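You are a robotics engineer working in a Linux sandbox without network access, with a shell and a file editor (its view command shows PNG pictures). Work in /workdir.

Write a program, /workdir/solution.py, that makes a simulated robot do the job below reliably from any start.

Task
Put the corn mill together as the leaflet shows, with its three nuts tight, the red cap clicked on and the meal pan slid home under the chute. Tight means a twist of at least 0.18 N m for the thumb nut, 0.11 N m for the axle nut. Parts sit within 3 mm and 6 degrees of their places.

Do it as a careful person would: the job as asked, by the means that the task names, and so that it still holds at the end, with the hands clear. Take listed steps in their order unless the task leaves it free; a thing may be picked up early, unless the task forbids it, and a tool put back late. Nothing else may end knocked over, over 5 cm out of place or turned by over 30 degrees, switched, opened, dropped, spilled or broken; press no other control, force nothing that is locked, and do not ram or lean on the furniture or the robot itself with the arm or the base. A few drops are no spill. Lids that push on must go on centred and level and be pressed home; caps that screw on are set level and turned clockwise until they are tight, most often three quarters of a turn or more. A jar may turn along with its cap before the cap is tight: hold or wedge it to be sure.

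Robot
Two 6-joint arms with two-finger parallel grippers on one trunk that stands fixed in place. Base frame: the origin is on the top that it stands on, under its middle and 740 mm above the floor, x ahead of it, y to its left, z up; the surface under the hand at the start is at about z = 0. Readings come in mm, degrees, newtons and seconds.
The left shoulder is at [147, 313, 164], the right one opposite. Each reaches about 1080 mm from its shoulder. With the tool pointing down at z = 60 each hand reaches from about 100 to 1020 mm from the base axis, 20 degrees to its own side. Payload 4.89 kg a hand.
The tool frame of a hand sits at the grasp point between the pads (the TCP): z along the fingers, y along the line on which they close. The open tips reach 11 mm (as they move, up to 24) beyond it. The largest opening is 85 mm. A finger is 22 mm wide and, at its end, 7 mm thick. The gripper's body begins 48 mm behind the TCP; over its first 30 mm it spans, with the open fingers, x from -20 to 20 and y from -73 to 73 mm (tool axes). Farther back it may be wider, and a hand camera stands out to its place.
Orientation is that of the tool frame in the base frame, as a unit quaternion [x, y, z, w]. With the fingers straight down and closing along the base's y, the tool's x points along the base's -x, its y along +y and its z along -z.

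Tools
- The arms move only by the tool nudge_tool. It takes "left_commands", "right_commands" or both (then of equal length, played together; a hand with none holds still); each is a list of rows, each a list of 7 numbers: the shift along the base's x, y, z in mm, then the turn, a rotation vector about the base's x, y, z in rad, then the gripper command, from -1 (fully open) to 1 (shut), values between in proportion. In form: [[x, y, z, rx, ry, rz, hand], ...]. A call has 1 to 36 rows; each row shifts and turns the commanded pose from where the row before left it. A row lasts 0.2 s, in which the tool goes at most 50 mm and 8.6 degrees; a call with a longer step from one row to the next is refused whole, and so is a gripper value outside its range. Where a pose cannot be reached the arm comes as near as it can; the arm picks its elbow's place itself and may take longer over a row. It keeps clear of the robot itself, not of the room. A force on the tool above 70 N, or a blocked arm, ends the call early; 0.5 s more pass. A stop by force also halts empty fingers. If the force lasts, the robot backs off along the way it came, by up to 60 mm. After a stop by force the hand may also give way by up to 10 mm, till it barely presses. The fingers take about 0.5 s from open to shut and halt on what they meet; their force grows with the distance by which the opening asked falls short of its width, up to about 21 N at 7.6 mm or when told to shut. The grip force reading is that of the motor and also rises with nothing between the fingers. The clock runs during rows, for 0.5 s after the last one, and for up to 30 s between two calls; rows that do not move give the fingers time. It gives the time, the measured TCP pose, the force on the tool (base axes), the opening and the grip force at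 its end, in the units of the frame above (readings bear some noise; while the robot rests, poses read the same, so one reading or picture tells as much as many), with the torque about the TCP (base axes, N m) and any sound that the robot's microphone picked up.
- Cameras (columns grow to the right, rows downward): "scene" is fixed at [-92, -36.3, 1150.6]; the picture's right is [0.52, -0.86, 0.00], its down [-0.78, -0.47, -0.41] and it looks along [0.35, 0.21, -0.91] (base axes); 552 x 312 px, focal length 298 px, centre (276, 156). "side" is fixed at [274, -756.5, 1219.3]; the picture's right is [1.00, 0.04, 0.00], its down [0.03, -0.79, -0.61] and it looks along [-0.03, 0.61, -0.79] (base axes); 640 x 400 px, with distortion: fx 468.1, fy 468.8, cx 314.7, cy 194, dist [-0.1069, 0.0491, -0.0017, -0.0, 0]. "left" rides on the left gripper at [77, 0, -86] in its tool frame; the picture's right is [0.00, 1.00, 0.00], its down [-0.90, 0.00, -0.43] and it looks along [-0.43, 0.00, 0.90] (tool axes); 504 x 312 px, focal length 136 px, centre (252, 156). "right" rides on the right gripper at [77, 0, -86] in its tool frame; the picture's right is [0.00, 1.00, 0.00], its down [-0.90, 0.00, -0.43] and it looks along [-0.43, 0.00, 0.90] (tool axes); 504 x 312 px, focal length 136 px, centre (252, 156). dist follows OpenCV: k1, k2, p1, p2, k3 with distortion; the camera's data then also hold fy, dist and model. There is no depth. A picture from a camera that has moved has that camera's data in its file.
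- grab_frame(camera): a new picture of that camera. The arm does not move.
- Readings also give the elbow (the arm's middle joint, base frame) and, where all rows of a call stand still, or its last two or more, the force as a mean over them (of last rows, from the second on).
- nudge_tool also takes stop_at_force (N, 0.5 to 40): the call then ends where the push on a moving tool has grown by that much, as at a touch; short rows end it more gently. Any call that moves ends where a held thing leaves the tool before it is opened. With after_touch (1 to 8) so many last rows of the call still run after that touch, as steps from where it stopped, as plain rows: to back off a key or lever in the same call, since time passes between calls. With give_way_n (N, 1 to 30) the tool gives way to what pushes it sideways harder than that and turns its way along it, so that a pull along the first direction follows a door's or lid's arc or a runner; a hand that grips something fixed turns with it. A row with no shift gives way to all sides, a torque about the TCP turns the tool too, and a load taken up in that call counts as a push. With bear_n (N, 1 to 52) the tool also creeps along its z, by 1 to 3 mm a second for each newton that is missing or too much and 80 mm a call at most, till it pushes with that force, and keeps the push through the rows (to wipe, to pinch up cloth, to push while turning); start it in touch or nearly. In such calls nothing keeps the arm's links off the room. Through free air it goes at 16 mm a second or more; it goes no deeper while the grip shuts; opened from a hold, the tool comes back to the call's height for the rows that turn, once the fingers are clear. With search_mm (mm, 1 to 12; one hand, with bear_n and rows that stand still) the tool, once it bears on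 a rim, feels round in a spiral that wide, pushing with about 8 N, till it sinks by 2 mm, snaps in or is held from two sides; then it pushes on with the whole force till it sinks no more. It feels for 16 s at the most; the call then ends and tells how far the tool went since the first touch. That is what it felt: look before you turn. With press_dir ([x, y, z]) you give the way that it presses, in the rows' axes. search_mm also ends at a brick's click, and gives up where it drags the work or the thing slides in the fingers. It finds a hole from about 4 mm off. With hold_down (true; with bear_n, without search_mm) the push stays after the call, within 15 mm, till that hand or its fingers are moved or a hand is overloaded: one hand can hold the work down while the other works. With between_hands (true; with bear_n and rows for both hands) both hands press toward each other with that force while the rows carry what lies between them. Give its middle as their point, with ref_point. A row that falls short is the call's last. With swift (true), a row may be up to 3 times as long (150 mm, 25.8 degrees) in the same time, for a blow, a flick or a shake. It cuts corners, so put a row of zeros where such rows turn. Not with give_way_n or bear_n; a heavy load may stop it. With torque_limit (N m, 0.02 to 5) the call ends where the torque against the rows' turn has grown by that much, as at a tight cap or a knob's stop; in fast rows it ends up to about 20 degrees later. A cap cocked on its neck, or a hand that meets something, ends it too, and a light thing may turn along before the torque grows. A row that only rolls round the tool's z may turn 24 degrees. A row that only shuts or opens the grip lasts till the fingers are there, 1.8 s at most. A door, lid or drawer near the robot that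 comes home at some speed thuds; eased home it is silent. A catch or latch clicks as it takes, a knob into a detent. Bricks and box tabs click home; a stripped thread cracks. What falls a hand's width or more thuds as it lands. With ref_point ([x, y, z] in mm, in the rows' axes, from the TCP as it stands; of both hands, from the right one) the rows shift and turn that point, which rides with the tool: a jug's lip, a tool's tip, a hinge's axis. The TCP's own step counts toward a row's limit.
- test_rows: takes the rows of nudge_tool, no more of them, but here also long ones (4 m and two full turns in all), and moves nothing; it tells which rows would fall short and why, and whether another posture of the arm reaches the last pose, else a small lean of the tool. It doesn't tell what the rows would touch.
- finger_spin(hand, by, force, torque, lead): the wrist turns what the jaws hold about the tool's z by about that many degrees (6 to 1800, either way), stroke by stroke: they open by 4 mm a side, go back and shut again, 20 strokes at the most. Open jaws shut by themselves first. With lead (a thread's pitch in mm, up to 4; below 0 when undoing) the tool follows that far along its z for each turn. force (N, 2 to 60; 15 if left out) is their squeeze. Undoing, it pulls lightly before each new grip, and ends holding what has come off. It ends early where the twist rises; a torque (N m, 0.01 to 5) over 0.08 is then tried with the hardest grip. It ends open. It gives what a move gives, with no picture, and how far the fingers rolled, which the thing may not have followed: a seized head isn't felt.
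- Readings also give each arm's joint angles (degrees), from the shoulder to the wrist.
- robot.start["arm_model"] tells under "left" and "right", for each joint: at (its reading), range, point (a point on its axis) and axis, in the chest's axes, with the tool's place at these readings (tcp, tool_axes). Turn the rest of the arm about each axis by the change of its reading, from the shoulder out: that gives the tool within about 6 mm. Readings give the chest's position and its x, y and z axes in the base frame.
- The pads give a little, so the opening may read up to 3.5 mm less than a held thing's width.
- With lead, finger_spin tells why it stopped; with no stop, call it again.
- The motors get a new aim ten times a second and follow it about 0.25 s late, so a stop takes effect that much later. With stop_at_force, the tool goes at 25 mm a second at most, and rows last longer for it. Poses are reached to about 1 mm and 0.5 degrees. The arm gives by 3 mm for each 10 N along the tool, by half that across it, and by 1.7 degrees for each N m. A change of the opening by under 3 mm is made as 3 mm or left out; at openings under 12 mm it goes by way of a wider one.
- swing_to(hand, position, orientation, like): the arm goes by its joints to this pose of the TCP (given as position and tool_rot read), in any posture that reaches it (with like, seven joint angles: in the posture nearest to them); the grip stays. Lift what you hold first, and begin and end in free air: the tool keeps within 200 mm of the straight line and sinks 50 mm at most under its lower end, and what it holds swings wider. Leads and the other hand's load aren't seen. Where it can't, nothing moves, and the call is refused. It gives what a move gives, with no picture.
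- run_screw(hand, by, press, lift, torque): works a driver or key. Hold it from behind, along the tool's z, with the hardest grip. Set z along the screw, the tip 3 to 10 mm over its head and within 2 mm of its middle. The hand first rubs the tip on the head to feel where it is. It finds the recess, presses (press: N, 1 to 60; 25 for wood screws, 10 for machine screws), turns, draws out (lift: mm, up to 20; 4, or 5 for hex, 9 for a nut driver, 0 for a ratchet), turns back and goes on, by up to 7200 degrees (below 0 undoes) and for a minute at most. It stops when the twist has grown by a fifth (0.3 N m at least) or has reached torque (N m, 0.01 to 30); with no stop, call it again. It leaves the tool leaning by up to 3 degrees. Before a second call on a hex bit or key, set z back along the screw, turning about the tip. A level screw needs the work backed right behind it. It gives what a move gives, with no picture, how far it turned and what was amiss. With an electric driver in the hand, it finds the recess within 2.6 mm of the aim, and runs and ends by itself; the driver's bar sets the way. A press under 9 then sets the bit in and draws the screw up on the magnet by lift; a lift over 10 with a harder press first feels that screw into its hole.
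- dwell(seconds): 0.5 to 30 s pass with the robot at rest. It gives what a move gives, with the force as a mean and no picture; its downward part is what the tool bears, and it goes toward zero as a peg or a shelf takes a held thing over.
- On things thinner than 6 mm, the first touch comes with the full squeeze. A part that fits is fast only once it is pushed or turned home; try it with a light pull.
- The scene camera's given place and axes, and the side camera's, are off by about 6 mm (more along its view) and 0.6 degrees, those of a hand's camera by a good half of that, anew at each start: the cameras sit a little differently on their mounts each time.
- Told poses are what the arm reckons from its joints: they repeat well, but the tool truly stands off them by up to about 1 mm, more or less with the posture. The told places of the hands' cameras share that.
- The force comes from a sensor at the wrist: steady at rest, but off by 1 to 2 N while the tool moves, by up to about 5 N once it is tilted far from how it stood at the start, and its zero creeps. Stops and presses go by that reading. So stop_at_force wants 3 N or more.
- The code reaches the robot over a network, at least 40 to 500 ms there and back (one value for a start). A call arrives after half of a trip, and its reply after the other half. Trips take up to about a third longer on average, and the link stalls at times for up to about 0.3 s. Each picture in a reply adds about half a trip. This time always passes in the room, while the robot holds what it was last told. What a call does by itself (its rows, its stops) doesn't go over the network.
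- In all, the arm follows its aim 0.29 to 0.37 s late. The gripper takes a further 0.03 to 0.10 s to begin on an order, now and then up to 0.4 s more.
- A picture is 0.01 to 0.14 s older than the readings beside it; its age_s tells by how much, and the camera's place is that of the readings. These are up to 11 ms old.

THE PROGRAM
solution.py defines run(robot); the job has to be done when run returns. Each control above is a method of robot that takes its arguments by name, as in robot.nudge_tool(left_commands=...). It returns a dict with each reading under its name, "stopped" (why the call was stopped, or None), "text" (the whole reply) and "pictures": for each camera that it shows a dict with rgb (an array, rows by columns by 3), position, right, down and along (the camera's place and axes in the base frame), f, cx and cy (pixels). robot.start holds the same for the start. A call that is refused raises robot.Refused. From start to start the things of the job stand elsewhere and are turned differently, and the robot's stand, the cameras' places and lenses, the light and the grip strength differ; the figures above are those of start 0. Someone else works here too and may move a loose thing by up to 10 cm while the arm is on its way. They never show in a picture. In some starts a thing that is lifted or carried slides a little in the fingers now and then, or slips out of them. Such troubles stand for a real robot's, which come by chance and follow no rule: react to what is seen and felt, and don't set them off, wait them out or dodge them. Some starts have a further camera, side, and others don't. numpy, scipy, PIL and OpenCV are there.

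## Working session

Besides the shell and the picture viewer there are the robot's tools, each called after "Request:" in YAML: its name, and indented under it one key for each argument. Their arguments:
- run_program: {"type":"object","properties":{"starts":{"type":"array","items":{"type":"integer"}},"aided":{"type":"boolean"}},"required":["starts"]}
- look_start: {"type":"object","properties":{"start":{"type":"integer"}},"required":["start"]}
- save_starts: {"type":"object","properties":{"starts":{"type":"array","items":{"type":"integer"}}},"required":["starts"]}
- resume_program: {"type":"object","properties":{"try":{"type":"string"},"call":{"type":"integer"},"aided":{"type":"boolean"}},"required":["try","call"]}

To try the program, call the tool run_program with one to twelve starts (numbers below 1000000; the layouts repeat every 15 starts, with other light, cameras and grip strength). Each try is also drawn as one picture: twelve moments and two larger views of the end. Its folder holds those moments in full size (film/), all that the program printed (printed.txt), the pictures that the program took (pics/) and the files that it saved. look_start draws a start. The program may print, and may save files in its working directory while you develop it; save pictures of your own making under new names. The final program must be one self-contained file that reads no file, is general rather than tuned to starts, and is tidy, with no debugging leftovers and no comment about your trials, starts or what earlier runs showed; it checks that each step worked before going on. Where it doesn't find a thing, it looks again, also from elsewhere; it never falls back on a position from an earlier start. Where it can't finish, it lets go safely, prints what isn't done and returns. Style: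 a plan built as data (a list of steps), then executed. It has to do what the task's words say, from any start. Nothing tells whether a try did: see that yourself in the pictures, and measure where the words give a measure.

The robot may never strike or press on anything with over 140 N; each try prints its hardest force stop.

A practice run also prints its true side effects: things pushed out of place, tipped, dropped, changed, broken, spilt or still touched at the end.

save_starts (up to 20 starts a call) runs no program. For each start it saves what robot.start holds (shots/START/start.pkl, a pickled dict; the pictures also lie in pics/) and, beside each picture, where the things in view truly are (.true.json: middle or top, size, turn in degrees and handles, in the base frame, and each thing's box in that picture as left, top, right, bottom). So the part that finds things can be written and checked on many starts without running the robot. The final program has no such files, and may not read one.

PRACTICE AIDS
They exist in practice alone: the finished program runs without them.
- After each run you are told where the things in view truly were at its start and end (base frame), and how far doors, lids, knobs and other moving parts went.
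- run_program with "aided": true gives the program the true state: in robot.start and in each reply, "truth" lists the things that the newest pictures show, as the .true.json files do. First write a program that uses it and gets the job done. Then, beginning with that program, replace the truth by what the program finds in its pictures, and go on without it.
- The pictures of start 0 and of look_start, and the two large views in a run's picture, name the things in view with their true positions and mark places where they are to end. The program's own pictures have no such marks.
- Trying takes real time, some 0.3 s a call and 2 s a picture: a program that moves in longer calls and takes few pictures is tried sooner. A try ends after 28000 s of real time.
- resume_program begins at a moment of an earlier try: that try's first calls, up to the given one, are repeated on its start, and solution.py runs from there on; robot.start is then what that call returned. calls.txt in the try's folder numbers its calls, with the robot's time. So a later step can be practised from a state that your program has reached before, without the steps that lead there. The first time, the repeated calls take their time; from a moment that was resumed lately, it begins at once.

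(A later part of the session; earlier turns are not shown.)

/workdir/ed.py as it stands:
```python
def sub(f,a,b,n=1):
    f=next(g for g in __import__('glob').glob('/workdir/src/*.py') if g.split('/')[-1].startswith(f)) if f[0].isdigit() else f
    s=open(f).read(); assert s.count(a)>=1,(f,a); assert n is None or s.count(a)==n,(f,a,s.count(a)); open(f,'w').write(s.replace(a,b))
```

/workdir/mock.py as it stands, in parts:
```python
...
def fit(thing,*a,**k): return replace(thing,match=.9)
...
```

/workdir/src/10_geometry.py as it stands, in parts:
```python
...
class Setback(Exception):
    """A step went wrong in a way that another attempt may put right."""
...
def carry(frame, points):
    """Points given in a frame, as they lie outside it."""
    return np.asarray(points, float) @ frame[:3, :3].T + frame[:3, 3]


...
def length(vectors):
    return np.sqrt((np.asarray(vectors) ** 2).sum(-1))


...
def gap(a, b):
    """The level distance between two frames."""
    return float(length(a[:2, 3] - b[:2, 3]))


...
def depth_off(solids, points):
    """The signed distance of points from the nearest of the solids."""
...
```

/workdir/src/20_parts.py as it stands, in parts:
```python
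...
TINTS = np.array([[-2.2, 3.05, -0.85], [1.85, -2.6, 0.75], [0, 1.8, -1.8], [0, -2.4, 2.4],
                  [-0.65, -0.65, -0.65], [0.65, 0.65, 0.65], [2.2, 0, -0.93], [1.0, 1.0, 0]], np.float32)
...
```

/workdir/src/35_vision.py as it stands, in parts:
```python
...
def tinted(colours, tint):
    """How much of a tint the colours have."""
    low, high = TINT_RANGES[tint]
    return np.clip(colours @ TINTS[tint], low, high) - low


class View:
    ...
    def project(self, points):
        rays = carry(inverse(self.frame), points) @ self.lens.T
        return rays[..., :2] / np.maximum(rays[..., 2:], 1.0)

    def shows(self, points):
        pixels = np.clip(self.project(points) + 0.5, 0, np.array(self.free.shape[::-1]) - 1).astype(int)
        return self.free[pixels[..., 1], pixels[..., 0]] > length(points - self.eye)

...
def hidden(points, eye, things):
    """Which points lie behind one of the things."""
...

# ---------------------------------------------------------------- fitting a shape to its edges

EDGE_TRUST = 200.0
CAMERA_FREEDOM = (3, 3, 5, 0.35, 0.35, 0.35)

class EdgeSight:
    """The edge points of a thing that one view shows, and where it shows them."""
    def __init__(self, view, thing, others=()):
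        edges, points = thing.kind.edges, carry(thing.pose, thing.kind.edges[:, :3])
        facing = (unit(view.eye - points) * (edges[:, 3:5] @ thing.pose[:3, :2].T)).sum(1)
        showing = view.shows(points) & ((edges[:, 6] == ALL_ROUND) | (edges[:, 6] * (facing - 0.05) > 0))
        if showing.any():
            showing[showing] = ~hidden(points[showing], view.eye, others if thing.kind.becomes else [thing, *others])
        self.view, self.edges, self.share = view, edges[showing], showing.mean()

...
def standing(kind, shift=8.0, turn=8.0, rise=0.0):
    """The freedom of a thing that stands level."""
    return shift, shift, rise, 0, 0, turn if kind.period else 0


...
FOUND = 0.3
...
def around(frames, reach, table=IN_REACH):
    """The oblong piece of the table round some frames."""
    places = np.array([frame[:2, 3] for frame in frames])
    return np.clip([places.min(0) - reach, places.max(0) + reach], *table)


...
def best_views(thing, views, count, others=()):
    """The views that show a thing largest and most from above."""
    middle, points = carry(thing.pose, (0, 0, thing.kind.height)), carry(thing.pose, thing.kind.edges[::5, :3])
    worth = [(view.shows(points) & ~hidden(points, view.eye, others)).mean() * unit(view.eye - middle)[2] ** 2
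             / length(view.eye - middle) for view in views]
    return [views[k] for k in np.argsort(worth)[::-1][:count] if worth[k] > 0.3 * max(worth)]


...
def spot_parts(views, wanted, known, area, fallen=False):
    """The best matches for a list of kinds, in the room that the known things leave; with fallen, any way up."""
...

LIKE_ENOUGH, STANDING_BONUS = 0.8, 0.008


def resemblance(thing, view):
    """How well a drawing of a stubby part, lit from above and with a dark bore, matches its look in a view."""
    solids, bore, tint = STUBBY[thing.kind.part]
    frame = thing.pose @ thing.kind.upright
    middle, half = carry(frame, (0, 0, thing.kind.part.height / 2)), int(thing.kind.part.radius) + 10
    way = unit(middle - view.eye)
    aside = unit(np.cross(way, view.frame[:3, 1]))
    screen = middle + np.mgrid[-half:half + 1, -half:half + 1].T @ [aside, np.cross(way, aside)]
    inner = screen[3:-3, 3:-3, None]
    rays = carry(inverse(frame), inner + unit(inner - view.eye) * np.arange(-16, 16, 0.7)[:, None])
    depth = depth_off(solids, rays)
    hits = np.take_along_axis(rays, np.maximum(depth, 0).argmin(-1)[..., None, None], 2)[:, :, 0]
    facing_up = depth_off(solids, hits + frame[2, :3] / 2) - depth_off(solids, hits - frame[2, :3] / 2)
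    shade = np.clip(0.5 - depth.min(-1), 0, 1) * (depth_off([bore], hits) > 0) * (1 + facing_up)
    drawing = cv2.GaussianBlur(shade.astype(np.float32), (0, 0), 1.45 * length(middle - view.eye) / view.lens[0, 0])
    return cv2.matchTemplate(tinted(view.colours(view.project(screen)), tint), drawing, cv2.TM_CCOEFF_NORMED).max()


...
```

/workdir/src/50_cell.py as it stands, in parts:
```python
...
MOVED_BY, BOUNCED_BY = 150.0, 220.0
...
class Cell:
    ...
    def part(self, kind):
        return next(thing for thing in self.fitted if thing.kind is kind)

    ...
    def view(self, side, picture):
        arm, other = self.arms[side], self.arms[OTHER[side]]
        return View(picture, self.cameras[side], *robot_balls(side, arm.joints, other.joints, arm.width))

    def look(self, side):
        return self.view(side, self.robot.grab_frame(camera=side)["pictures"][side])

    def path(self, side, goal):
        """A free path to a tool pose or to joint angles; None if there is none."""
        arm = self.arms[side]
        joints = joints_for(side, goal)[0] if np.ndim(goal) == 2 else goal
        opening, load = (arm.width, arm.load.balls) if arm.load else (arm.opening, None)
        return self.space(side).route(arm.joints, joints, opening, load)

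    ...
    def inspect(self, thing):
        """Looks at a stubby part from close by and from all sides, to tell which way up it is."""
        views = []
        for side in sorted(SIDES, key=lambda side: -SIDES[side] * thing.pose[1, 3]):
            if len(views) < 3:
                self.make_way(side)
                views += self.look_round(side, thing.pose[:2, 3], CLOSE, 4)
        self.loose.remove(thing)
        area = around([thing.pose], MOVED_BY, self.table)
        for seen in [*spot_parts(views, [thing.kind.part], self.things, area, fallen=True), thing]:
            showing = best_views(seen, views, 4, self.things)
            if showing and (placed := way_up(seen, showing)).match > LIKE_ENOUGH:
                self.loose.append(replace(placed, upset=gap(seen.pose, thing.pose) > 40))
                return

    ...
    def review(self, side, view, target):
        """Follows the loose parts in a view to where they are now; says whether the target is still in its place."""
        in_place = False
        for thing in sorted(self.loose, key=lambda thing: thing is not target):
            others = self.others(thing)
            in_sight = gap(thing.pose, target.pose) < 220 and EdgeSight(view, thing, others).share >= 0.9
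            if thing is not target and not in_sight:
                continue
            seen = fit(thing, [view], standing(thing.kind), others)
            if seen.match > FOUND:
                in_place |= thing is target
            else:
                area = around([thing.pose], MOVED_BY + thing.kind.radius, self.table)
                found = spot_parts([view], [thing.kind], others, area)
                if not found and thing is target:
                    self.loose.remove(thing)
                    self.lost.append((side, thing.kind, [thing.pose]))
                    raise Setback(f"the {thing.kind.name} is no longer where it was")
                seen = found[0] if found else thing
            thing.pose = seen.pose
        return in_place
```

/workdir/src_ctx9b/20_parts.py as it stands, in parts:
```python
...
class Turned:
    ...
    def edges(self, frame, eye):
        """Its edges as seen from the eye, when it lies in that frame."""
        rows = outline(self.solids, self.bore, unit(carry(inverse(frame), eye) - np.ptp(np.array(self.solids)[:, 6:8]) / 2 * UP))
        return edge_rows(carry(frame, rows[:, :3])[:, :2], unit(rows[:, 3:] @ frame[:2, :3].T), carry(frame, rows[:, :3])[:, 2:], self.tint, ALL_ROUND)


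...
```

```bash
cd /workdir && cat src/70_fit.py; cat w24.py; cat w30.py
```

```text
# ---------------------------------------------------------------- fitting a part to the mill

AXLE_TOP, AXLE_SHOULDER, STUD_TOP, PIN_TOP = 186.0, 173.0, 116.0, 210.5
SEAT_PLAY, SLIDE_PLAY = 2.5, 5.0
PAN_START, RAIL_TOP = -35.0, 16.0
ROLL_A_ROW, ROLL_MARGIN = 23.5, 12.0
TWIST_A_DEGREE, TWIST_TO_SPARE, LEAST_TWIST_TO_SPARE = 0.013, 0.11, 0.035
CAP_PUSHES = (20, 28, 36)


@dataclass
class Step:
    """One part's fitting.

    seat and yaw place the part in the mill's frame. Its foot meets its axle, stud or pin at the height
    entry, and the hand takes it down to the height lowest: from there it falls, or a nut's thread begins.
    """
    kind: Kind
    skill: callable
    seat: tuple
    entry: float = 0.0
    lowest: float = 0.0
    yaw: float = 0.0
    pitch: float = 0.0
    twist: float = 0.0

    def __post_init__(self):
        self.lowest = max(self.lowest, self.seat[2])

    def seat_pose(self, mill):
        return mill @ pose(self.seat, self.yaw)

    def shifts(self, mill):
        """The places, relative to the seat, that the part goes through in the fingers."""
        if self.kind is PAN:
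            return [mill[:3, :3] @ by for by in ((0, 0, 0), (PAN_START, 0, 0), (PAN_START, 0, 45), (PAN_START, 0, 90))]
        low, high = self.seat[2] if self.pitch else self.lowest, self.entry + 20
        return [(0, 0, z - self.seat[2]) for z in np.linspace(low, high, int((high - low) / 30) + 2)]


def at_height(frame, z):
    return raised(frame, z - frame[2, 3])


def bring_over(cell, side, step, start):
    """Carries the held part to a pose over its seat, the way round that leaves the hand most room; returns the seat."""
    arm, mill = cell.arms[side], cell.mill_for[side]
    seats = alike(step.kind, step.seat_pose(mill))
    tools = tool_for(arm, seats)
    room = room_along(cell.space(side), tools, step.shifts(mill), open_width(step.kind))
    cost = effort(arm.joints, joints_for(side, shifted(tools, start)))
    for best in np.argsort(np.nan_to_num(cost / 50 - np.minimum(room, 10), nan=np.inf))[:8]:
        path = cell.path(side, shifted(tools[best], start)) if room[best] > -4 else None
        if path is not None:
            cell.travel(side, path)
            return seats[best]
    raise Setback(f"the hand has no way to the seat of the {step.kind.name}")


def approach(cell, side, step):
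    """Brings the held part over its seat and measures it there; returns the seat."""
    seat = bring_over(cell, side, step, (0, 0, step.entry + 20 - step.seat[2]))
    view = measure_load(cell, side)
    return shifted(seat, pin_offset(cell, side, view)) if step.entry == PIN_TOP else seat


def pin_offset(cell, side, view):
    """How far the crank's pin stands from where it would with the crank pointing straight ahead."""
    arm, crank = cell.arms[side], cell.part(CRANK)
    straight = at_height(cell.mill_for[side], crank.pose[2, 3])
    others = cell.others(crank) + ([Thing(arm.load.kind, held_pose(arm))] if arm.load else [])
    crank.pose, seen = straight @ pose(yaw=yaw_of(crank.pose) - yaw_of(straight)), crank
    for reach in (8, 3):
        seen = fit(seen, [view], (0.4, 0.4, 0.5, 0, 0, 6), others, reach=reach)
    if seen.match > 0.15:
        crank.pose = seen.pose
    return (carry(crank.pose, (PIN_SPAN, 0, 0)) - carry(straight, (PIN_SPAN, 0, 0))) * [1, 1, 0]


def sink(arm, z, edges):
    """Lowers the held part till its foot is at z or it meets something, most gently round the heights of the edges."""
    foot = (arm.aim @ arm.load.pose)[2, 3]
    offset, poses = arm.aim[2, 3] - foot, []
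    while foot > z:
        foot = max(foot - (1.6 if any(-2 < foot - edge < 7 for edge in edges) else 4.5), z)
        poses.append(at_height(arm.aim, foot + offset))
    stopped = poses and arm.follow(poses, stop_at_force=TOUCH)
    if not holds(arm):
        raise Setback(f"the {arm.load.kind.name} left the fingers")
    return bool(stopped)


def feel_down(arm, step):
    """Lowers the held part, feeling round wherever it catches; says whether it got down."""
    for _ in range(3):
        sink(arm, step.lowest - 1.5, (step.entry, AXLE_SHOULDER, step.lowest))
        caught_at = foot_of(arm)
        if caught_at < step.lowest + SEAT_PLAY:
            return True
        arm.stay(3, bear_n=8, search_mm=4)
        if foot_of(arm) > caught_at - 3.5:
            break
        arm.move(raised(arm.aim, 3))
    return foot_of(arm) < step.lowest + SLIDE_PLAY


def thread_on(arm, step, seat):
    """Takes the held part down over its axle, stud or pin, trying other turns of it if it goes on the square sleeve."""
    on_square = step.kind in (CONE, WORM, COLLAR, CRANK)
    for turn in (0, 6, -6, 13, -13, 21, -21) if on_square else (0, 0):
        arm.align(tool_for(arm, at_height(seat @ pose(yaw=turn), step.entry + 4)))
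        if feel_down(arm, step):
            if turn:
                arm.move(tool_for(arm, arm.aim @ arm.load.pose @ pose(yaw=-turn)))
            return
        if arm.move(raised(arm.aim, step.entry + 7 - foot_of(arm)), 12, stop_at_force=TUG):
            break
    raise Setback(f"the {step.kind.name} does not go on")


def slip_on(cell, side, step):
    """Slips a part over the axle, a stud or the pin, down to its seat."""
    arm, seat = cell.arms[side], approach(cell, side, step)
    thread_on(arm, step, seat)
    if not sink(arm, step.lowest - SLIDE_PLAY - 2, [step.lowest]):
        raise Setback(f"nothing bears the {step.kind.name} at its seat")
    let_go(cell, side)
    return seat


def drop_on(cell, side, step):
    """Takes a part down the axle as far as the hand can follow, and lets it slide the rest of the way."""
    arm, seat = cell.arms[side], approach(cell, side, step)
    thread_on(arm, step, seat)
    released = at_height(seat, foot_of(arm))
    let_go(cell, side)
    view = cell.look(side)
    down, up = (fit(Thing(step.kind, at), [view], standing(step.kind, 1, 3, 2), cell.fixed) for at in (seat, released))
    if up.match > max(down.match, FOUND):
        raise Stuck(f"the {step.kind.name} hangs above its seat")
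    return seat


def slide_in(cell, side, step):
    """Stands the pan between its rails and slides it to the stop."""
    arm, (ahead, across) = cell.arms[side], cell.mill_for[side][:3, :2].T
    seat = bring_over(cell, side, step, PAN_START * ahead + 90 * UP)
    measure_load(cell, side)
    start = shifted(seat, PAN_START * ahead)
    arm.move(tool_for(arm, raised(start, 80)))
    for aside in (0, -1.3, 1.3, -2.6, 2.6):
        over = tool_for(arm, shifted(start, aside * across + 12 * UP))
        come_down(arm, raised(over, 70), over, 5)
        sink(arm, step.lowest - 1.5, [step.lowest, RAIL_TOP])
        if foot_of(arm) < step.lowest + 4.2:
            break
    else:
        raise Setback("the pan does not stand between its rails")
    arm.move(raised(arm.pose, 0.7))
    entry, goal = arm.aim, shifted(arm.aim, (5 - PAN_START) * ahead)
    near = shifted(goal, -12 * ahead)
    at_stop = arm.follow([*line(entry, near, 4), *line(near, goal, 1.5)], stop_at_force=TOUCH + 1)
    if not (at_stop and holds(arm)) or gap(held_pose(arm), seat) > 4:
        arm.move(entry, 10)
        raise Setback("the pan does not slide home")
    let_go(cell, side)
    return seat


def rolls(start, angle, pitch, step=ROLL_A_ROW):
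    """Poses that turn the hand clockwise, seen from above, and follow a thread down."""
    count = max(int(np.ceil(abs(angle) / step)), 1)
    return [raised(start, -pitch * turn / 360) @ pose(yaw=turn) for turn in np.linspace(0, angle, count + 1)[1:]]


def take_new_hold(arm, at):
    """Opens the fingers round the nut, winds the wrist back and grips again; returns the twist read with no load."""
    arm.open_to(arm.load.kind.hold.width + 8)
    slack, arm.aim = arm.twist, arm.pose
    centred = pose(at, yaw_of(arm.aim), 180)
    arm.follow([centred, *rolls(centred, min(ROLL_MARGIN - arm.roll_room[1], 0), 0)])
    arm.open_to(0)
    if not holds(arm):
        raise Setback(f"the {arm.load.kind.name} is not between the fingers")
    return slack


def tighten(arm, step, slack):
    """Turns on by small steps till the nut bears its twist with some to spare; returns the most that it bore."""
    most, goal = 0.0, step.twist + TWIST_TO_SPARE
    while most < goal and arm.roll_room[0] > ROLL_MARGIN + 20:
        turn = np.clip((goal - arm.twist + slack) / TWIST_A_DEGREE, 5, 20)
        if arm.follow(rolls(arm.aim, turn, step.pitch, 10)):
            break
        most = max(most, arm.twist - slack)
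    return most


def screw_on(cell, side, step):
    """Sets a nut on its thread, runs it down and tightens it."""
    arm, seat = cell.arms[side], approach(cell, side, step)
    thread_on(arm, step, seat)
    top = np.array([*(seat[:2, 3] + held_pose(arm)[:2, 3]) / 2, arm.pose[2, 3]])
    arm.load.pose = shifted(arm.load.pose, arm.load.pose[:3, 3] * [-1, -1, 0])
    needed = (step.lowest - step.seat[2]) / step.pitch * 360
    turned, resisted = 0.0, False
    while turned < 2 * needed:
        slack = take_new_hold(arm, top - UP * step.pitch * min(turned, needed) / 360)
        room = arm.roll_room[0]
        if resisted:
            resisted, most = False, tighten(arm, step, slack)
        else:
            resisted, most = bool(arm.follow(rolls(arm.aim, room - ROLL_MARGIN, step.pitch), torque_limit=0.07)), 0.0
        turned += max(room - arm.roll_room[0], 10)
        if most > step.twist + LEAST_TWIST_TO_SPARE:
            if turned < 0.6 * needed:
                raise Setback(f"the {step.kind.name} binds before it is down")
            let_go(cell, side)
            return seat
    raise Setback(f"the {step.kind.name} does not get tight")


def push_till_click(arm, pushes):
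    for push in pushes:
        if not arm.heard_click:
            arm.stay(5, bear_n=push)


def centre_crank(cell, side, seat):
    """Points the crank straight ahead by shutting the fingers on its grip; returns the hand's pose over the cap."""
    arm, mill = cell.arms[side], cell.mill_for[side]
    arm.open_to(GRIP.hold.width + 36)
    overs = np.array([mill @ pose((PIN_SPAN, 0, seat + CAP.height + 8 + tip_reach(0)), yaw, 180) for yaw in (0, 180)])
    room = room_along(cell.space(side), raised(overs, -32), rises(50), arm.opening)
    over = overs[np.argmin(np.where(room > 0, effort(arm.joints, joints_for(side, overs)), np.inf))]
    cell.go(side, raised(over, 10))
    if come_down(arm, arm.aim, raised(over, -32), 36):
        raise Setback("the fingers met something over the crank's grip")
    arm.open_to(0)
    arm.stay(2)
    arm.open_to(GRIP.hold.width + 10)
    arm.move(over)
    cell.part(CRANK).pose = at_height(mill, cell.part(CRANK).pose[2, 3])
    return over


def click_on(cell, side, step):
    """Sets the cap on the pin and pushes till it clicks, first with the cap in the fingers, then with their tips."""
    arm, seat = cell.arms[side], approach(cell, side, step)
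    arm.heard_click = False
    thread_on(arm, step, seat)
    push_till_click(arm, CAP_PUSHES[:2])
    let_go(cell, side)
    over = centre_crank(cell, side, step.seat[2])
    if not arm.heard_click:
        arm.open_to(0)
        arm.align(over)
        arm.move(raised(over, -16), 1.5, stop_at_force=TOUCH)
        push_till_click(arm, CAP_PUSHES)
        withdraw(cell, side)
        centre_crank(cell, side, step.seat[2])
    if not arm.heard_click:
        raise Stuck("the cap does not click on")
    return step.seat_pose(cell.mill_for[side])
exec(open('w22.py').read().split("SHAPES=")[0]); exec("def data"+open('w22.py').read().split("def data")[1].split("if __name__")[0])
for name in sys.argv[1].split(','):
  for d,t,A,known in data(name,sys.argv[2]):
    K=true_kind(t) or KINDS[name]; P=pose((*t['centre'][:2],0)); t0=time.time()
    f=spot_parts(A,[K.part],known,around([P],150),fallen=True); seen=f[0] if f else Thing(K.part,P@pose((1.5,1.5,0)))
    S=best_views(seen,A,4,known)
    if not S: print(d[-2:],'no views'); continue
    p=way_up(seen,S); m=[round(fit(p,[v],standing(p.kind),known).match,2) for v in S]
    if p.kind is not K or K.becomes or p.match<.93: print(d[-2:],K.name,'| spot',f and (seen.kind.name[:4],round(gap(seen.pose,P),1)),'| post',p.kind.name[:4],'%.3f'%p.match,K.period==360 and round(wrap(yaw_of(p.pose)-t['yaw']-90,180)),*m,'%.1fs'%(time.time()-t0),'BAD'*(p.kind is not K),flush=True)
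exec(open('w19.py').read().split("if __name__=='__main__':\n    ims=[]; seen")[0])
import collections
C=collections.defaultdict(list)
for d in sorted(glob.glob('runs/034*'))[::2]+sorted(glob.glob('runs/033*'))[::2]:
    if not os.path.isdir(d): continue
    cams,mill=cams_for(d); n=0
    for k,f in enumerate(sorted(glob.glob(d+'/v*.pkl'))):
        r=pickle.load(open(f,'rb'))
        if not r['tag'].startswith('pick') or not 145<r['rd'][r['side']+'_position'][2]<155 or r['rd'][r['side']+'_gripper_width']<30: continue
        n+=1
        if n%2: continue
        v=loadv(d,cams,k,k+1)[0]; tcp=pose(r['rd'][r['side']+'_position'])
        T=[mill]+[Thing(KINDS[t['name']],true_pose(t)) for t in r['truth'] if t['name'] in KINDS and t['tilt']<5 and t['foot_top_z'][0]<2]
        for t in T[1:]:
            if t.kind is LEAFLET or not 30<gap(t.pose,tcp)<220: continue
            O=[o for o in T if o is not t]; pts=carry(t.pose,t.kind.edges[:,:3])
            if not v.shows(pts).all() or hidden(pts,v.eye,O).any(): continue
            s=fit(t,[v],standing(t.kind),O); jump=0
            if s.match<=FOUND:
                f=spot_parts([v],[t.kind],O,around([t.pose],MOVED_BY+t.kind.radius)); jump=gap(f[0].pose,t.pose) if f else 0
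            C[t.kind.name].append((s.match,gap(s.pose,t.pose),jump))
for k,L in C.items(): L=np.array(L); print(k,len(L),'match',np.sort(L[:,0])[:3],'err',np.sort(L[:,1])[-2:],'jumps',L[L[:,2]>5,2])
```

```bash
cd /workdir && cat src/20_parts.py; cat w29.py
```

```text
# ---------------------------------------------------------------- how things look

# Weights on red, green and blue (with the table at 1, 1, 1) under which a colour stands out by about 1.
# WOOD tells lit wood from shadow and is blind to the grain; NOT_BLACK is the same for all but the darkest shades.
TINTS = np.array([[-2.2, 3.05, -0.85], [1.85, -2.6, 0.75], [0, 1.8, -1.8], [0, -2.4, 2.4],
                  [-0.65, -0.65, -0.65], [0.65, 0.65, 0.65], [2.2, 0, -0.93], [1.0, 1.0, 0]], np.float32)
TINT_RANGES = [(0, 1), (0, 1), (0, 1), (0, 1), (-1.95, 0.05), (0, 2), (0.8, 1.6), (0.4, 1.5)]
GREEN, RED, YELLOW, PALE, DARK, LIGHT, WOOD, NOT_BLACK = range(8)
FAR_SIDE, ALL_ROUND, NEAR_SIDE = -1, 0, 1


def edge_rows(points, normals, z, tint, shows):
    """Level edge points as rows (x, y, z, normal x, normal y, tint, side on which the edge shows)."""
    ones = np.ones((len(points), 1))
    return np.hstack([points, z * ones, normals * ones, tint * ones, shows * ones])


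def circle(radius, z, tint, shows=FAR_SIDE, at=(0, 0), arc=(0, 360)):
    """A round edge; a negative radius makes it the rim of a hole."""
    count = int(np.clip(abs(radius) * np.radians(arc[1] - arc[0]) / 2.5, 16, 60))
    angles = np.radians(np.linspace(*arc, 2 * count + 1)[1::2])
    normals = np.stack([np.cos(angles), np.sin(angles)], -1)
    return edge_rows(at + abs(radius) * normals, np.sign(radius) * normals, z, tint, shows)


def sides(corners, z, tint, shows=FAR_SIDE, trim=2.0):
    """The straight edges between corners, with the face on their left."""
    rows = []
    for a, b in zip(np.array(corners, float), np.array(corners[1:], float)):
        along, count = unit(b - a), int(np.clip(length(b - a) / 3, 7, 40))
        points = np.linspace(a + trim * along, b - trim * along, count)
        rows.append(edge_rows(points, (along[1], -along[0]), z, tint, shows))
    return np.vstack(rows)


def oblong(x0, x1, y0, y1):
    return [(x0, y0), (x1, y0), (x1, y1), (x0, y1), (x0, y0)]


def round_hole(radius, z, at=(0, 0)):
    return circle(-radius, z, LIGHT, ALL_ROUND, at)


def square_hole(z, half=8.0):
    return sides(oblong(-half, half, -half, half)[::-1], z, LIGHT, ALL_ROUND)


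def band(x0, x1, half, z, tint, shows=ALL_ROUND):
    """The two long edges of a bar that lies along x."""
    corners = oblong(x0, x1, -half, half)
    return np.vstack([sides(ends, z, tint, shows, trim=1.2) for ends in (corners[:2], corners[2:4])])


def flanks(radius, x0, x1, axis, tint):
    """The outline along a cylinder that lies along x, with its axis at that height."""
    return np.vstack([band(x0, x1, 0.97 * radius, axis - shows * radius / 4, tint, shows)
                      for shows in (FAR_SIDE, NEAR_SIDE)])


def butt(radius, x, axis, tint, showing=(FAR_SIDE, NEAR_SIDE)):
    """The outline across the end of such a cylinder."""
    ends = np.sign(x) * np.array([(abs(x), -radius / 2), (abs(x), radius / 2)])
    return np.vstack([sides(ends, axis - shows * 0.95 * radius, tint, shows, trim=0) for shows in showing])


def both_ways(corners, z, tint, shows=FAR_SIDE):
    """Straight edges, and the same ones half a turn round."""
    return np.vstack([sides(way * np.array(corners), z, tint, shows) for way in (1, -1)])


def ears(start, z, tint):
    """The two ears by which a part sits on the studs."""
    return both_ways(oblong(start, 102, -14, 14)[:4], z, tint)


# ---------------------------------------------------------------- the mill and its parts

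@dataclass
class Hold:
    """How a part is gripped: its width there, the height of the finger tips, and the choices of (x, yaw) on it."""
    width: float
    low: float
    spots: tuple = tuple((0, yaw) for yaw in range(0, 360, 15))


@dataclass(eq=False)
class Kind:
    """A sort of thing. Its origin lies at its foot; it looks the same every period degrees, 0 if it is round.

    A part that has fallen over is a kind of its own: it becomes another, whose pose in it is given, by a quarter turn.
    """
    name: str
    period: float
    hold: Hold
    solids: list
    edges: list
    count: int = 1
    becomes: "Kind" = None
    turn: np.ndarray = None

    def __post_init__(self):
        self.edges, self.part = np.vstack(self.edges), self.becomes.part if self.becomes else self
        self.upright = self.turn @ self.becomes.upright if self.becomes else pose()
        x, y, half_x, half_y, r0, r1, _, z1, _ = np.array(self.solids, float).T
        self.height = z1.max()
        self.radius = (np.hypot(abs(x) + half_x, abs(y) + half_y) + np.maximum(r0, r1)).max()
        self.extent = np.hypot(self.radius, self.height)
        self.any_way_round = self.radius < 45 and not self.becomes
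        grid = np.mgrid[-108:109:12, -48:49:12, 4:self.height:8].reshape(3, -1).T
        inside = grid[depth_off([(*solid[:-1], np.inf) for solid in self.solids], grid) < 1]
        self.balls = np.c_[inside, np.full(len(inside), 7.0)]


@dataclass(eq=False)
class Thing:
    """Something seen: how well it matched, how far off its pose may be, and whether it may have toppled."""
    kind: Kind
    pose: np.ndarray
    match: float = 1.0
    doubt: float = 1.0
    upset: bool = False


STUD_SPAN = 88.0
MILL = Kind("mill", 360, None,
            [block(-112, 55, -75, 75, 0, 10), drum(30, 10, 50), drum(46.5, 50, 63), drum(46.5, 63, 81, wall=7),
             block(-69, -40, -14, 14, 50, 69), drum(4, 63, 186),
             *(block(-14, 14, way * 42, way * 102, 64, 80) for way in (1, -1)),
             *(drum(3, 80, 116, (0, way * STUD_SPAN)) for way in (1, -1))],
            [sides(oblong(-111.5, 54.5, -74.5, 74.5), 10, GREEN, trim=4),
             both_ways([(13.5, 50), (13.5, 101.3), (-13.5, 101.3), (-13.5, 50)], 80, GREEN),
             circle(46.5, 81, GREEN, arc=(-65, 65)), circle(-39.7, 81, LIGHT, ALL_ROUND)])
LEAFLET = Kind("leaflet", 360, None,
               [block(15 * step, 193 - 6 * step, -211, 211, 29.5 * step, 29.5 * (step + 1)) for step in range(9)],
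               [sides([(14, 210), (0, 210), (0, -210), (14, -210)], 0, PALE, ALL_ROUND)])
PAN = Kind("meal pan", 180, Hold(56, 14, ((-18, 0), (18, 180), (-12, 0), (12, 180), (0, 0), (0, 180))),
           [block(-33, 33, -28, 28, 0, 32)], [sides(oblong(-33, 33, -28, 28), 32, PALE, ALL_ROUND, trim=9)])
THRUST_RING = Kind("thrust ring", 0, Hold(28, 1.5), [drum(14, 0, 8)],
                   [circle(13.9, 7.5, YELLOW), round_hole(4.3, 8.3), circle(13.4, 0.7, YELLOW, NEAR_SIDE)])
SLEEVE = Kind("square drive sleeve", 90, Hold(16, 60, ((0, 0), (0, 90), (0, 180), (0, 270))),
              [drum(15, 0, 3), block(-8, 8, -8, 8, 0, 100)],
              [sides(oblong(-8, 8, -8, 8), 100, PALE, ALL_ROUND), round_hole(4.3, 100), circle(15.1, 3, PALE)])
CONE = Kind("cone burr", 90, Hold(52, 1.5), [drum(26, 0, 24, top=17)],
            [circle(25.5, 1.5, DARK, ALL_ROUND), square_hole(24)])
WORM = Kind("feed worm", 90, Hold(35, 22), [drum(17.5, 0, 38)], [circle(18.1, 36.8, PALE), square_hole(38)])
BURR_RING = Kind("burr ring", 180, Hold(28, 1.5, ((-62, 0), (62, 180))),
                 [drum(47, 0, 12), block(-102, 102, -14, 14, 0, 12)],
                 [circle(47, 12, PALE, arc=(22, 158)), circle(47, 12, PALE, arc=(202, 338)), ears(48, 12, PALE),
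                  circle(-23, 12, PALE, ALL_ROUND), *(round_hole(3.7, 12, (way * STUD_SPAN, 0)) for way in (1, -1))])
HOPPER = Kind("corn hopper", 180, Hold(28, 0.8, ((-78, 0), (78, 180))),
              [drum(30, 0, 25, top=39), drum(39, 25, 55, top=50, wall=4), block(-102, 102, -14, 14, 0, 5)],
              [circle(49.7, 55, RED), ears(55, 5, RED), both_ways([(102, -14), (102, 14)], 0.5, RED, NEAR_SIDE)])
SPACER = Kind("stud spacer", 0, Hold(20, 1.5), [drum(10, 0, 8)],
              [circle(10, 7.5, DARK), round_hole(3.6, 8), circle(9.8, 0.7, DARK, NEAR_SIDE)], count=2)
THUMB_NUT = Kind("thumb nut", 0, Hold(28, 5), [drum(14, 0, 15)],
                 [circle(13.6, 14.3, YELLOW), round_hole(2.9, 15.2), circle(12.9, 6, YELLOW, NEAR_SIDE)], count=2)
COLLAR = Kind("spacing collar", 90, Hold(32, 5), [drum(16, 0, 16)], [circle(16, 16, PALE), square_hole(16)])
PIN_SPAN = 100.0
CRANK = Kind("mill crank", 360, Hold(34, 6, ((0, 0), (0, 180))),
             [drum(17, 0, 20), drum(19, 0, 21, (-60, 0)), block(-60, 100, -8, 8, 0, 9), drum(12.5, 0, 9, (PIN_SPAN, 0)),
              drum(4.5, 9, 58.5, (PIN_SPAN, 0))],
             [circle(16.7, 20, GREEN, arc=(35, 145)), circle(16.7, 20, GREEN, arc=(215, 325)), square_hole(20),
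              circle(18.5, 20.5, GREEN, at=(-60, 0), arc=(35, 325)),
              circle(12.5, 9, GREEN, at=(PIN_SPAN, 0), arc=(-130, 130)),
              sides([(22, -8), (88, -8)], 9, GREEN), sides([(88, 8), (22, 8)], 9, GREEN)])
AXLE_NUT = Kind("axle nut", 0, Hold(34, 5), [drum(17, 0, 20)],
                [circle(16.1, 19.4, DARK), circle(16.4, 1, DARK, NEAR_SIDE)])
GRIP = Kind("crank grip", 0, Hold(27, 20), [drum(13.5, 0, 40)], [circle(-3.5, 40, NOT_BLACK, ALL_ROUND)])
CAP = Kind("grip cap", 0, Hold(18, 3), [drum(9, 0, 11), drum(7, 11, 14)],
           [circle(9, 11, RED), circle(8.5, 0.5, RED, NEAR_SIDE)])
PARTS = [HOPPER, BURR_RING, CRANK, PAN, CONE, WORM, COLLAR, SLEEVE, AXLE_NUT, THUMB_NUT, THRUST_RING, SPACER, CAP, GRIP]
LOOKALIKE = {THRUST_RING: THUMB_NUT, THUMB_NUT: THRUST_RING, WORM: COLLAR, COLLAR: WORM}


# ---------------------------------------------------------------- parts that have fallen over

def lying(kind, period, grip_at, edges):
    """A round part that lies on its side, with its foot toward -x."""
    half, radius = kind.height / 2, kind.hold.width / 2
    return Kind(f"fallen {kind.name}", period, Hold(2 * radius, 1.5, ((grip_at, 0), (grip_at, 180))),
                [block(-half, half, -radius, radius, 0, 2 * radius)], edges,
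                becomes=kind, turn=pose((-half, 0, radius), pitch=90))


def upturned(fallen, grip_at, edges):
    """A round part that stands on its head, and is laid on its side first."""
    height, radius = fallen.part.height, fallen.hold.width / 2
    return Kind(f"upturned {fallen.part.name}", 30, Hold(2 * radius, 1.5, ((grip_at, 0), (grip_at, 180))),
                [drum(radius, 0, height)], edges, becomes=fallen, turn=pose((-radius, 0, height / 2), pitch=90))


FALLEN_SLEEVE = Kind("fallen sleeve", 360, Hold(16, 2.5, tuple((x, yaw) for x in (0, -20, 20) for yaw in (0, 180))),
                     [block(-50, 50, -8, 8, 0, 21), block(-50, -47, -13, 13, 0, 29)],
                     [*(band(x, x + 32, 8, 18.4 - 0.07 * x, PALE) for x in (-46, -14, 18)),
                      sides([(50, -8), (50, 8)], 16, PALE, ALL_ROUND),
                      sides([(-48.7, 12), (-48.7, -12)], 27, PALE, ALL_ROUND, trim=0),
                      *(sides([(-45.7, y), (-45.7, y + 4)], 24, PALE, ALL_ROUND, trim=0) for y in (-14, 10))],
                     becomes=SLEEVE, turn=pose((-50, 0, 15), pitch=94))
FALLEN_WORM = lying(WORM, 180, 0, [flanks(15, -19, 19, 17.5, PALE), *(butt(17, x, 17.5, PALE) for x in (-19, 19))])
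FALLEN_GRIP = lying(GRIP, 180, 0,
                    [flanks(13, -18, 18, 13.5, WOOD), *(butt(11.5, x, 13.5, WOOD, [FAR_SIDE]) for x in (-20, 20))])
FALLEN_NUT = lying(THUMB_NUT, 360, 4,
                   [flanks(13.6, -1.5, 7.5, 14, YELLOW), butt(13.6, 7.5, 14, YELLOW), butt(8, -7.5, 14, YELLOW),
                    *(sides([(-1.5, y), (-1.5, y - 3)], 22, YELLOW, ALL_ROUND, trim=0) for y in (13, -10))])
FALLEN_CAP = lying(CAP, 360, 2, [flanks(9, -7, 5, 9, RED), butt(9, -7, 9, RED), butt(7.5, 7, 9, RED)])
UPTURNED_NUT = upturned(FALLEN_NUT, -3,
                        [circle(13.6, 8.5, YELLOW), round_hole(3.2, 15), circle(13, 0.7, YELLOW, NEAR_SIDE)])
UPTURNED_CAP = upturned(FALLEN_CAP, 1.5, [circle(8.7, 14, RED), round_hole(3.5, 14), circle(8.7, 2, RED, NEAR_SIDE)])
FALLEN = [FALLEN_SLEEVE, FALLEN_WORM, FALLEN_GRIP, FALLEN_NUT, FALLEN_CAP, UPTURNED_NUT, UPTURNED_CAP]
# The parts that look much the same whichever way up they are: their exact shape, their bore and their colour.
STUBBY = {THUMB_NUT: ([drum(7.7, 0, 5.5), drum(14, 5.5, 15)], drum(2.8, -1, 16), YELLOW),
          CAP: ([drum(9, 0, 11), drum(9, 11, 14, top=5.4)], drum(4.1, -1, 10), RED)}
exec(open('w1.py').read())
R=[r for r in pickle.load(open('/tmp/capparts.pkl','rb')) if r[2][0]]; lab=np.array([r[1]=='fall' for r in R])
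def score(img,draw,blur):
    return np.array([[np.mean([cv2.matchTemplate(img(c).astype(np.float32),cv2.GaussianBlur(draw(cov,up,solid).astype(np.float32),(0,0),blur*float(px)),cv2.TM_CCOEFF_NORMED).max() for c,cov,up,solid,px in hv]) for hv in r[2]] for r in R])
def rep(n,s):
    m=(s[:,1:].max(1)-s[:,0])*100; a,b=m[~lab],m[lab]
    print(f"{n:28s} up {a.mean():.2f}±{a.std():.2f} max {np.sort(a)[-3:]}  lying {b.mean():.2f}±{b.std():.2f} min {np.sort(b)[:3]}  d' {(b.mean()-a.mean())/np.sqrt((a.var()+b.var())/2):.1f} ncc {s.max(1).mean():.3f}",flush=True)
raw=lambda c:tinted(c,RED); pure=lambda c:(c@TINTS[RED])/(c.max(-1)+.05); ng=lambda c:-c[...,1]; ngc=lambda c:-np.minimum(c[...,1],.6); red=lambda c:c[...,0]
ratio=lambda c:np.clip(1-c[...,1]/(c[...,0]+.05),0,1)
shade=lambda cov,up,s:cov*s*(1+up); cover=lambda cov,up,s:cov
S={}
for n,i,dr,b in [('raw',raw,shade,1.45),('raw1.1',raw,shade,1.1),('pure',pure,cover,1.2),('pure.8',pure,cover,.8),('ratio',ratio,cover,1.0),('green',ng,cover,.9),('greenclip',ngc,cover,.8),
    ('raw lit',lambda c:np.maximum(raw(c),0)**2,lambda cov,up,s:(cov*s*(1+up))**2,1.45),('red',red,lambda cov,up,s:1-cov+cov*s*(.5+.5*up),.9)]:
    S[n]=score(i,dr,b); rep(n,S[n])
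for a,b in [('raw','pure'),('raw','pure.8'),('raw','ratio'),('raw','greenclip'),('raw1.1','pure.8'),('raw','red')]: rep(a+'+'+b,(S[a]+S[b])/2)
```

```bash
cd /workdir && cat > /tmp/e.py <<'EOF'
import sys; sys.path.insert(0,'/workdir')
from ed import sub
sub('35','''LIKE_ENOUGH, STANDING_BONUS = 0.8, 0.008''','''LIKE_ENOUGH, STANDING_BONUS = 0.8, 0.006''')
sub('35','''    """How well a drawing of a stubby part, lit from above and with a dark bore, matches its look in a view."""''',
'''    """How well a stubby part matches its look in a view, both in outline and as lit from above with a dark bore."""''')
sub('35','int(thing.kind.part.radius) + 10','int(thing.kind.part.radius) + 7')
sub('35','''    shade = np.clip(0.5 - depth.min(-1), 0, 1) * (depth_off([bore], hits) > 0) * (1 + facing_up)
    drawing = cv2.GaussianBlur(shade.astype(np.float32), (0, 0), 1.45 * length(middle - view.eye) / view.lens[0, 0])
    return cv2.matchTemplate(tinted(view.colours(view.project(screen)), tint), drawing, cv2.TM_CCOEFF_NORMED).max()
''','''    cover = np.clip(0.5 - depth.min(-1), 0, 1)
    shade = cover * (depth_off([bore], hits) > 0) * (1 + facing_up)
    colours, pixel = view.colours(view.project(screen)), length(middle - view.eye) / view.lens[0, 0]
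    return (correlation(colours @ TINTS[tint] / (colours.max(-1) + 0.05), cover, 0.8 * pixel)
            + correlation(tinted(colours, tint), shade, 1.45 * pixel)) / 2
''')
sub('35','''def resemblance(thing, view):''','''def correlation(look, drawing, blur):
    """How well a blurred drawing matches a slightly larger look, where it does so best."""
    blurred = cv2.GaussianBlur(drawing.astype(np.float32), (0, 0), blur)
    return cv2.matchTemplate(look.astype(np.float32), blurred, cv2.TM_CCOEFF_NORMED).max()


def resemblance(thing, view):''')
sub('35','''

# ---------------------------------------------------------------- fitting a shape to its edges
''','''

def in_full_view(thing, view, others):
    """Whether a view shows all of a thing."""
    points = carry(thing.pose, thing.kind.edges[:, :3])
    return view.shows(points).all() and not hidden(points, view.eye, others).any()


# ---------------------------------------------------------------- fitting a shape to its edges
''')
sub('35','self.view, self.edges, self.share = view, edges[showing], showing.mean()','self.view, self.edges = view, edges[showing]')
sub('50','''            showing = best_views(seen, views, 4, self.things)
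''','''            whole = [view for view in views if in_full_view(seen, view, self.things)]
            showing = best_views(seen, whole or views, 4, self.things)
''')
sub('50','''            in_sight = gap(thing.pose, target.pose) < 220 and EdgeSight(view, thing, others).share >= 0.9
            if thing is not target and not in_sight:
                continue
            seen = fit(thing, [view], standing(thing.kind), others)
            if seen.match > FOUND:
                in_place |= thing is target
            else:
                area = around([thing.pose], MOVED_BY + thing.kind.radius, self.table)
                found = spot_parts([view], [thing.kind], others, area)
                if not found and thing is target:
                    self.loose.remove(thing)
                    self.lost.append((side, thing.kind, [thing.pose]))
                    raise Setback(f"the {thing.kind.name} is no longer where it was")
                seen = found[0] if found else thing
            thing.pose = seen.pose
        return in_place
''','''            if thing is not target and not (gap(thing.pose, target.pose) < 220 and in_full_view(thing, view, others)):
                continue
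            seen = fit(thing, [view], standing(thing.kind), others)
            if seen.match <= FOUND:
                area = around([thing.pose], MOVED_BY + thing.kind.radius, self.table)
                found = spot_parts([view], [thing.kind], others, area)
                if not found and thing is target:
                    self.loose.remove(thing)
                    self.lost.append((side, thing.kind, [thing.pose]))
                    raise Setback(f"the {thing.kind.name} is no longer where it was")
                thing.pose = found[0].pose if found else thing.pose
            elif thing is target:
                in_place, thing.pose = True, seen.pose
        return in_place
''')
EOF
python /tmp/e.py; grep -n "share" src/*.py; python lint.py; cat w1.py | head -30; cat mk2.sh
```

```text
src/10_geometry.py:91:    share = np.arange(1, count + 1)[:, None] / count
src/10_geometry.py:93:    frames[:, :3, :3] = Rotation.from_rotvec(share * spin).as_matrix() @ a[:3, :3]
src/10_geometry.py:94:    frames[:, :3, 3] = a[:3, 3] + share * shift
src/10_geometry.py:122:    share = np.clip(((points - a) * along).sum(-1) / (along * along).sum(-1), 0, 1)
src/10_geometry.py:123:    return length(points - a - share[..., None] * along)
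src/30_arm.py:215:            for (out, z), share in itertools.product(((280, 380), (400, 200), (400, 330), (560, 330)), (0, 0.5)):
src/30_arm.py:217:                stop[[0, 5]] = (end + share * (start + goal - 2 * end))[[0, 5]]
src/35_vision.py:245:        shares = np.array([len(group) / len(edges) for group in groups], np.float32)[:, None, None]
src/35_vision.py:251:            score = (np.clip(scores, 0, 1) ** shares).prod(0) if span < 60 else (scores * shares).sum(0)
src/35_vision.py:282:    """Whether two things would have to share room."""
dups []
unused ['run']
unused methods []
unused attrs set()
undefined step top
undefined y top
import glob,pickle,sys
exec(''.join(open(f).read() for f in sorted(glob.glob('/workdir/src/*.py'))))
np.set_printoptions(suppress=True,precision=2,linewidth=160)
def wrap(angle, period=360.0): return (angle + period / 2) % period - period / 2
Arm.force=property(lambda s:np.array(s.readings[f"{s.side}_contact_force"], float))
def loadv(d,cams=None,a=0,b=None):
    cams=cams or {h:Camera() for h in SIDES}; V=[]
    for f in sorted(glob.glob(d+'/v*.pkl'))[a:b]:
        r=pickle.load(open(f,'rb')); h=r['side']; rd=r['rd']; J=lambda h:np.array(rd[h+'_joint angles'],float)[[0,1,3,4,5,6]]
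        v=View(r['picture'],cams[h],*robot_balls(h,J(h),J(OTHER[h]),rd[h+'_gripper_width'])); v.r=r; v.side=h; v.tag=r['tag']; V.append(v)
    return V
def draw(v,things,scale=2):
    im=cv2.resize(np.asarray(v.r['picture']['rgb'])[...,::-1].copy(),None,fx=scale,fy=scale,interpolation=cv2.INTER_CUBIC)
    for t in things:
        for p in v.project(carry(t.pose,t.kind.edges[:,:3])): cv2.circle(im,tuple(((p+.5)*scale).astype(int).tolist()),0,(255,0,255),-1)
    return im
def sheet(ims,name,n=2):
    while len(ims)%n: ims.append(0*ims[0])
    cv2.imwrite('/workdir/v/'+name+'.png',np.vstack([np.hstack(ims[i:i+n]) for i in range(0,len(ims),n)]))
export OMP_NUM_THREADS=1 OPENBLAS_NUM_THREADS=1
(timeout 570 python mock.py "range(0,15,2)" $1 > m0.txt 2>&1 & timeout 570 python mock.py "range(1,15,2)" $1 > m1.txt 2>&1; wait); cat m0.txt m1.txt | sort -n | cut -c1-${2:-420}
```

```bash
cd /workdir && export OMP_NUM_THREADS=1 OPENBLAS_NUM_THREADS=1; sed -i 's/    S=best_views(seen,A,4,known)/    S=best_views(seen,[v for v in A if in_full_view(seen,v,known)] or A,4,known)/' w24.py; (timeout 560 python w24.py "grip cap" close > a.txt 2>&1 & timeout 560 python w24.py "thumb nut" close > b.txt 2>&1; wait); cut -c1-150 a.txt; echo; cut -c1-150 b.txt
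```

```text
60 upturned grip cap | spot ('fall', 1.4) | post uptu 0.970 False 0.65 0.73 0.75 0.68 1.7s 
66 upturned grip cap | spot ('uptu', 1.1) | post uptu 0.965 False 0.72 0.63 0.82 0.6 1.7s 
66 fallen grip cap | spot ('fall', 0.6) | post fall 0.962 -14 0.62 0.64 0.43 0.41 1.5s 
66 fallen grip cap | spot ('fall', 0.7) | post fall 0.957 -6 0.78 0.58 0.38 0.6 1.8s 
67 upturned grip cap | spot ('uptu', 1.6) | post uptu 0.972 False 0.72 0.73 0.65 0.71 1.7s 
67 fallen grip cap | spot ('fall', 0.6) | post fall 0.963 3 0.46 0.53 0.46 0.59 1.3s 
69 grip cap | spot ('fall', 1.8) | post uptu 0.847 False 0.46 0.31 0.33 1.4s BAD
69 grip cap | spot ('grip', 0.3) | post fall 0.656 False 0.47 0.62 0.49 2.2s BAD
71 upturned grip cap | spot ('fall', 0.5) | post uptu 0.966 False 0.64 0.65 0.69 0.64 1.4s 
71 fallen grip cap | spot ('fall', 2.0) | post fall 0.969 0 0.62 0.77 0.48 0.62 1.5s 
73 fallen grip cap | spot ('fall', 0.5) | post fall 0.964 -3 0.69 0.43 0.64 0.57 2.1s 
74 upturned grip cap | spot ('grip', 1.2) | post uptu 0.974 False 0.71 0.77 0.63 1.3s 
74 fallen grip cap | spot ('fall', 1.5) | post fall 0.965 -5 0.96 0.9 0.72 0.76 1.9s 
74 fallen grip cap | spot ('fall', 0.4) | post fall 0.968 6 0.85 0.77 0.78 0.64 1.9s 
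74 fallen grip cap | spot ('fall', 0.7) | post fall 0.962 1 0.59 0.58 0.54 0.41 1.5s 
75 upturned grip cap | spot ('uptu', 1.1) | post uptu 0.955 False 0.67 0.73 0.7 0.75 1.9s 
75 fallen grip cap | spot ('fall', 1.4) | post fall 0.963 1 0.65 0.59 0.41 0.71 1.9s 
77 upturned grip cap | spot ('uptu', 1.7) | post uptu 0.968 False 0.53 0.59 0.75 0.65 1.7s 
77 fallen grip cap | spot ('fall', 1.8) | post fall 0.972 -4 0.6 0.58 0.52 0.64 1.3s 
77 fallen grip cap | spot ('fall', 0.7) | post fall 0.969 -9 0.61 0.76 0.68 0.54 1.6s 
78 upturned grip cap | spot ('uptu', 0.4) | post uptu 0.961 False 0.66 0.66 0.54 0.58 1.4s 
78 fallen grip cap | spot ('fall', 0.5) | post fall 0.970 3 0.79 0.52 0.62 0.49 1.7s 
79 upturned grip cap | spot ('uptu', 0.3) | post uptu 0.964 False 0.71 0.74 0.77 0.62 1.8s 
79 fallen grip cap | spot ('fall', 1.2) | post grip 0.962 87 0.61 0.49 0.66 0.6 1.7s BAD
79 upturned grip cap | spot ('fall', 0.6) | post uptu 0.964 False 0.79 0.74 0.57 0.67 1.7s 
79 fallen grip cap | spot ('fall', 0.1) | post fall 0.974 -6 0.6 0.63 0.53 0.48 1.6s 

60 upturned thumb nut | spot ('uptu', 1.2) | post uptu 0.948 False 0.75 0.68 0.82 0.69 2.8s 
60 upturned thumb nut | spot ('uptu', 0.4) | post uptu 0.960 False 0.77 0.72 0.72 0.62 2.4s 
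60 fallen thumb nut | spot ('fall', 1.5) | post fall 0.953 0 0.58 0.73 0.6 0.74 3.0s 
60 fallen thumb nut | spot ('fall', 1.0) | post fall 0.941 0 0.47 0.62 0.36 0.52 2.7s 
61 upturned thumb nut | spot ('uptu', 1.0) | post uptu 0.970 False 0.64 0.81 0.82 0.87 2.7s 
61 upturned thumb nut | spot ('uptu', 1.5) | post uptu 0.949 False 0.6 0.65 0.61 0.68 2.5s 
61 fallen thumb nut | spot ('fall', 1.4) | post fall 0.930 0 0.5 0.28 0.3 0.43 2.9s 
61 fallen thumb nut | spot ('fall', 1.9) | post fall 0.941 1 0.33 0.3 0.38 0.28 2.8s 
64 upturned thumb nut | spot ('uptu', 0.5) | post uptu 0.971 False 0.78 0.81 0.76 0.78 2.8s 
64 fallen thumb nut | spot ('fall', 1.4) | post fall 0.951 0 0.61 0.65 0.44 0.56 2.9s 
66 upturned thumb nut | spot ('uptu', 0.2) | post uptu 0.966 False 0.71 0.73 0.77 0.75 2.9s 
66 fallen thumb nut | spot [] | post fall 0.944 0 0.56 0.39 0.39 0.38 2.9s 
66 upturned thumb nut | spot ('uptu', 1.7) | post uptu 0.962 False 0.68 0.74 0.77 0.86 2.2s 
66 fallen thumb nut | spot ('fall', 1.4) | post fall 0.951 0 0.63 0.63 0.41 0.43 2.6s 
67 upturned thumb nut | spot ('uptu', 0.6) | post uptu 0.974 False 0.73 0.81 0.79 2.5s 
67 fallen thumb nut | spot ('fall', 1.1) | post fall 0.954 0 0.39 0.5 0.46 0.51 2.6s 
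67 upturned thumb nut | spot ('uptu', 0.8) | post uptu 0.966 False 0.67 0.72 0.7 0.73 2.9s 
67 fallen thumb nut | spot ('fall', 1.5) | post fall 0.960 0 0.35 0.59 0.43 0.37 2.8s 
68 thumb nut | spot ('thum', 0.4) | post thum 0.927 False 0.79 0.71 0.74 0.52 2.7s 
71 upturned thumb nut | spot ('uptu', 1.0) | post uptu 0.970 False 0.74 0.72 0.81 0.62 2.3s 
71 fallen thumb nut | spot ('fall', 1.6) | post fall 0.965 0 0.33 0.55 0.42 0.65 2.4s 
72 upturned thumb nut | spot ('uptu', 0.3) | post uptu 0.949 False 0.79 0.71 0.69 0.64 2.7s 
73 fallen thumb nut | spot ('fall', 2.8) | post fall 0.943 -7 0.41 0.34 0.47 0.29 2.4s 
73 upturned thumb nut | spot ('uptu', 0.3) | post uptu 0.970 False 0.81 0.7 0.74 0.73 2.6s 
76 fallen thumb nut | spot ('fall', 2.8) | post fall 0.946 1 0.53 0.55 0.5 0.41 2.5s 
76 fallen thumb nut | spot ('fall', 1.8) | post fall 0.964 3 0.53 0.54 0.43 0.37 2.4s 
77 upturned thumb nut | spot ('uptu', 0.4) | post uptu 0.967 False 0.76 0.87 0.82 0.68 2.6s 
77 fallen thumb nut | spot ('fall', 6.0) | post fall 0.933 6 0.49 0.4 0.46 0.36 2.4s 
77 fallen thumb nut | spot ('fall', 0.6) | post fall 0.961 -4 0.56 0.37 0.62 0.52 2.8s 
79 upturned thumb nut | spot ('uptu', 0.1) | post uptu 0.965 False 0.76 0.81 0.65 0.72 2.4s 
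79 fallen thumb nut | spot ('fall', 0.4) | post fall 0.969 0 0.63 0.65 0.36 0.38 2.2s 
79 upturned thumb nut | spot ('uptu', 0.7) | post uptu 0.978 False 0.7 0.8 0.85 0.49 2.0s 
79 fallen thumb nut | spot ('fall', 0.6) | post fall 0.969 0 0.71 0.64 0.46 0.41 2.3s 
79 upturned thumb nut | spot ('uptu', 0.6) | post uptu 0.940 False 0.68 0.63 0.64 2.1s 
79 fallen thumb nut | spot ('fall', 0.0) | post fall 0.962 1 0.54 0.37 0.28 0.4 2.4s 
```

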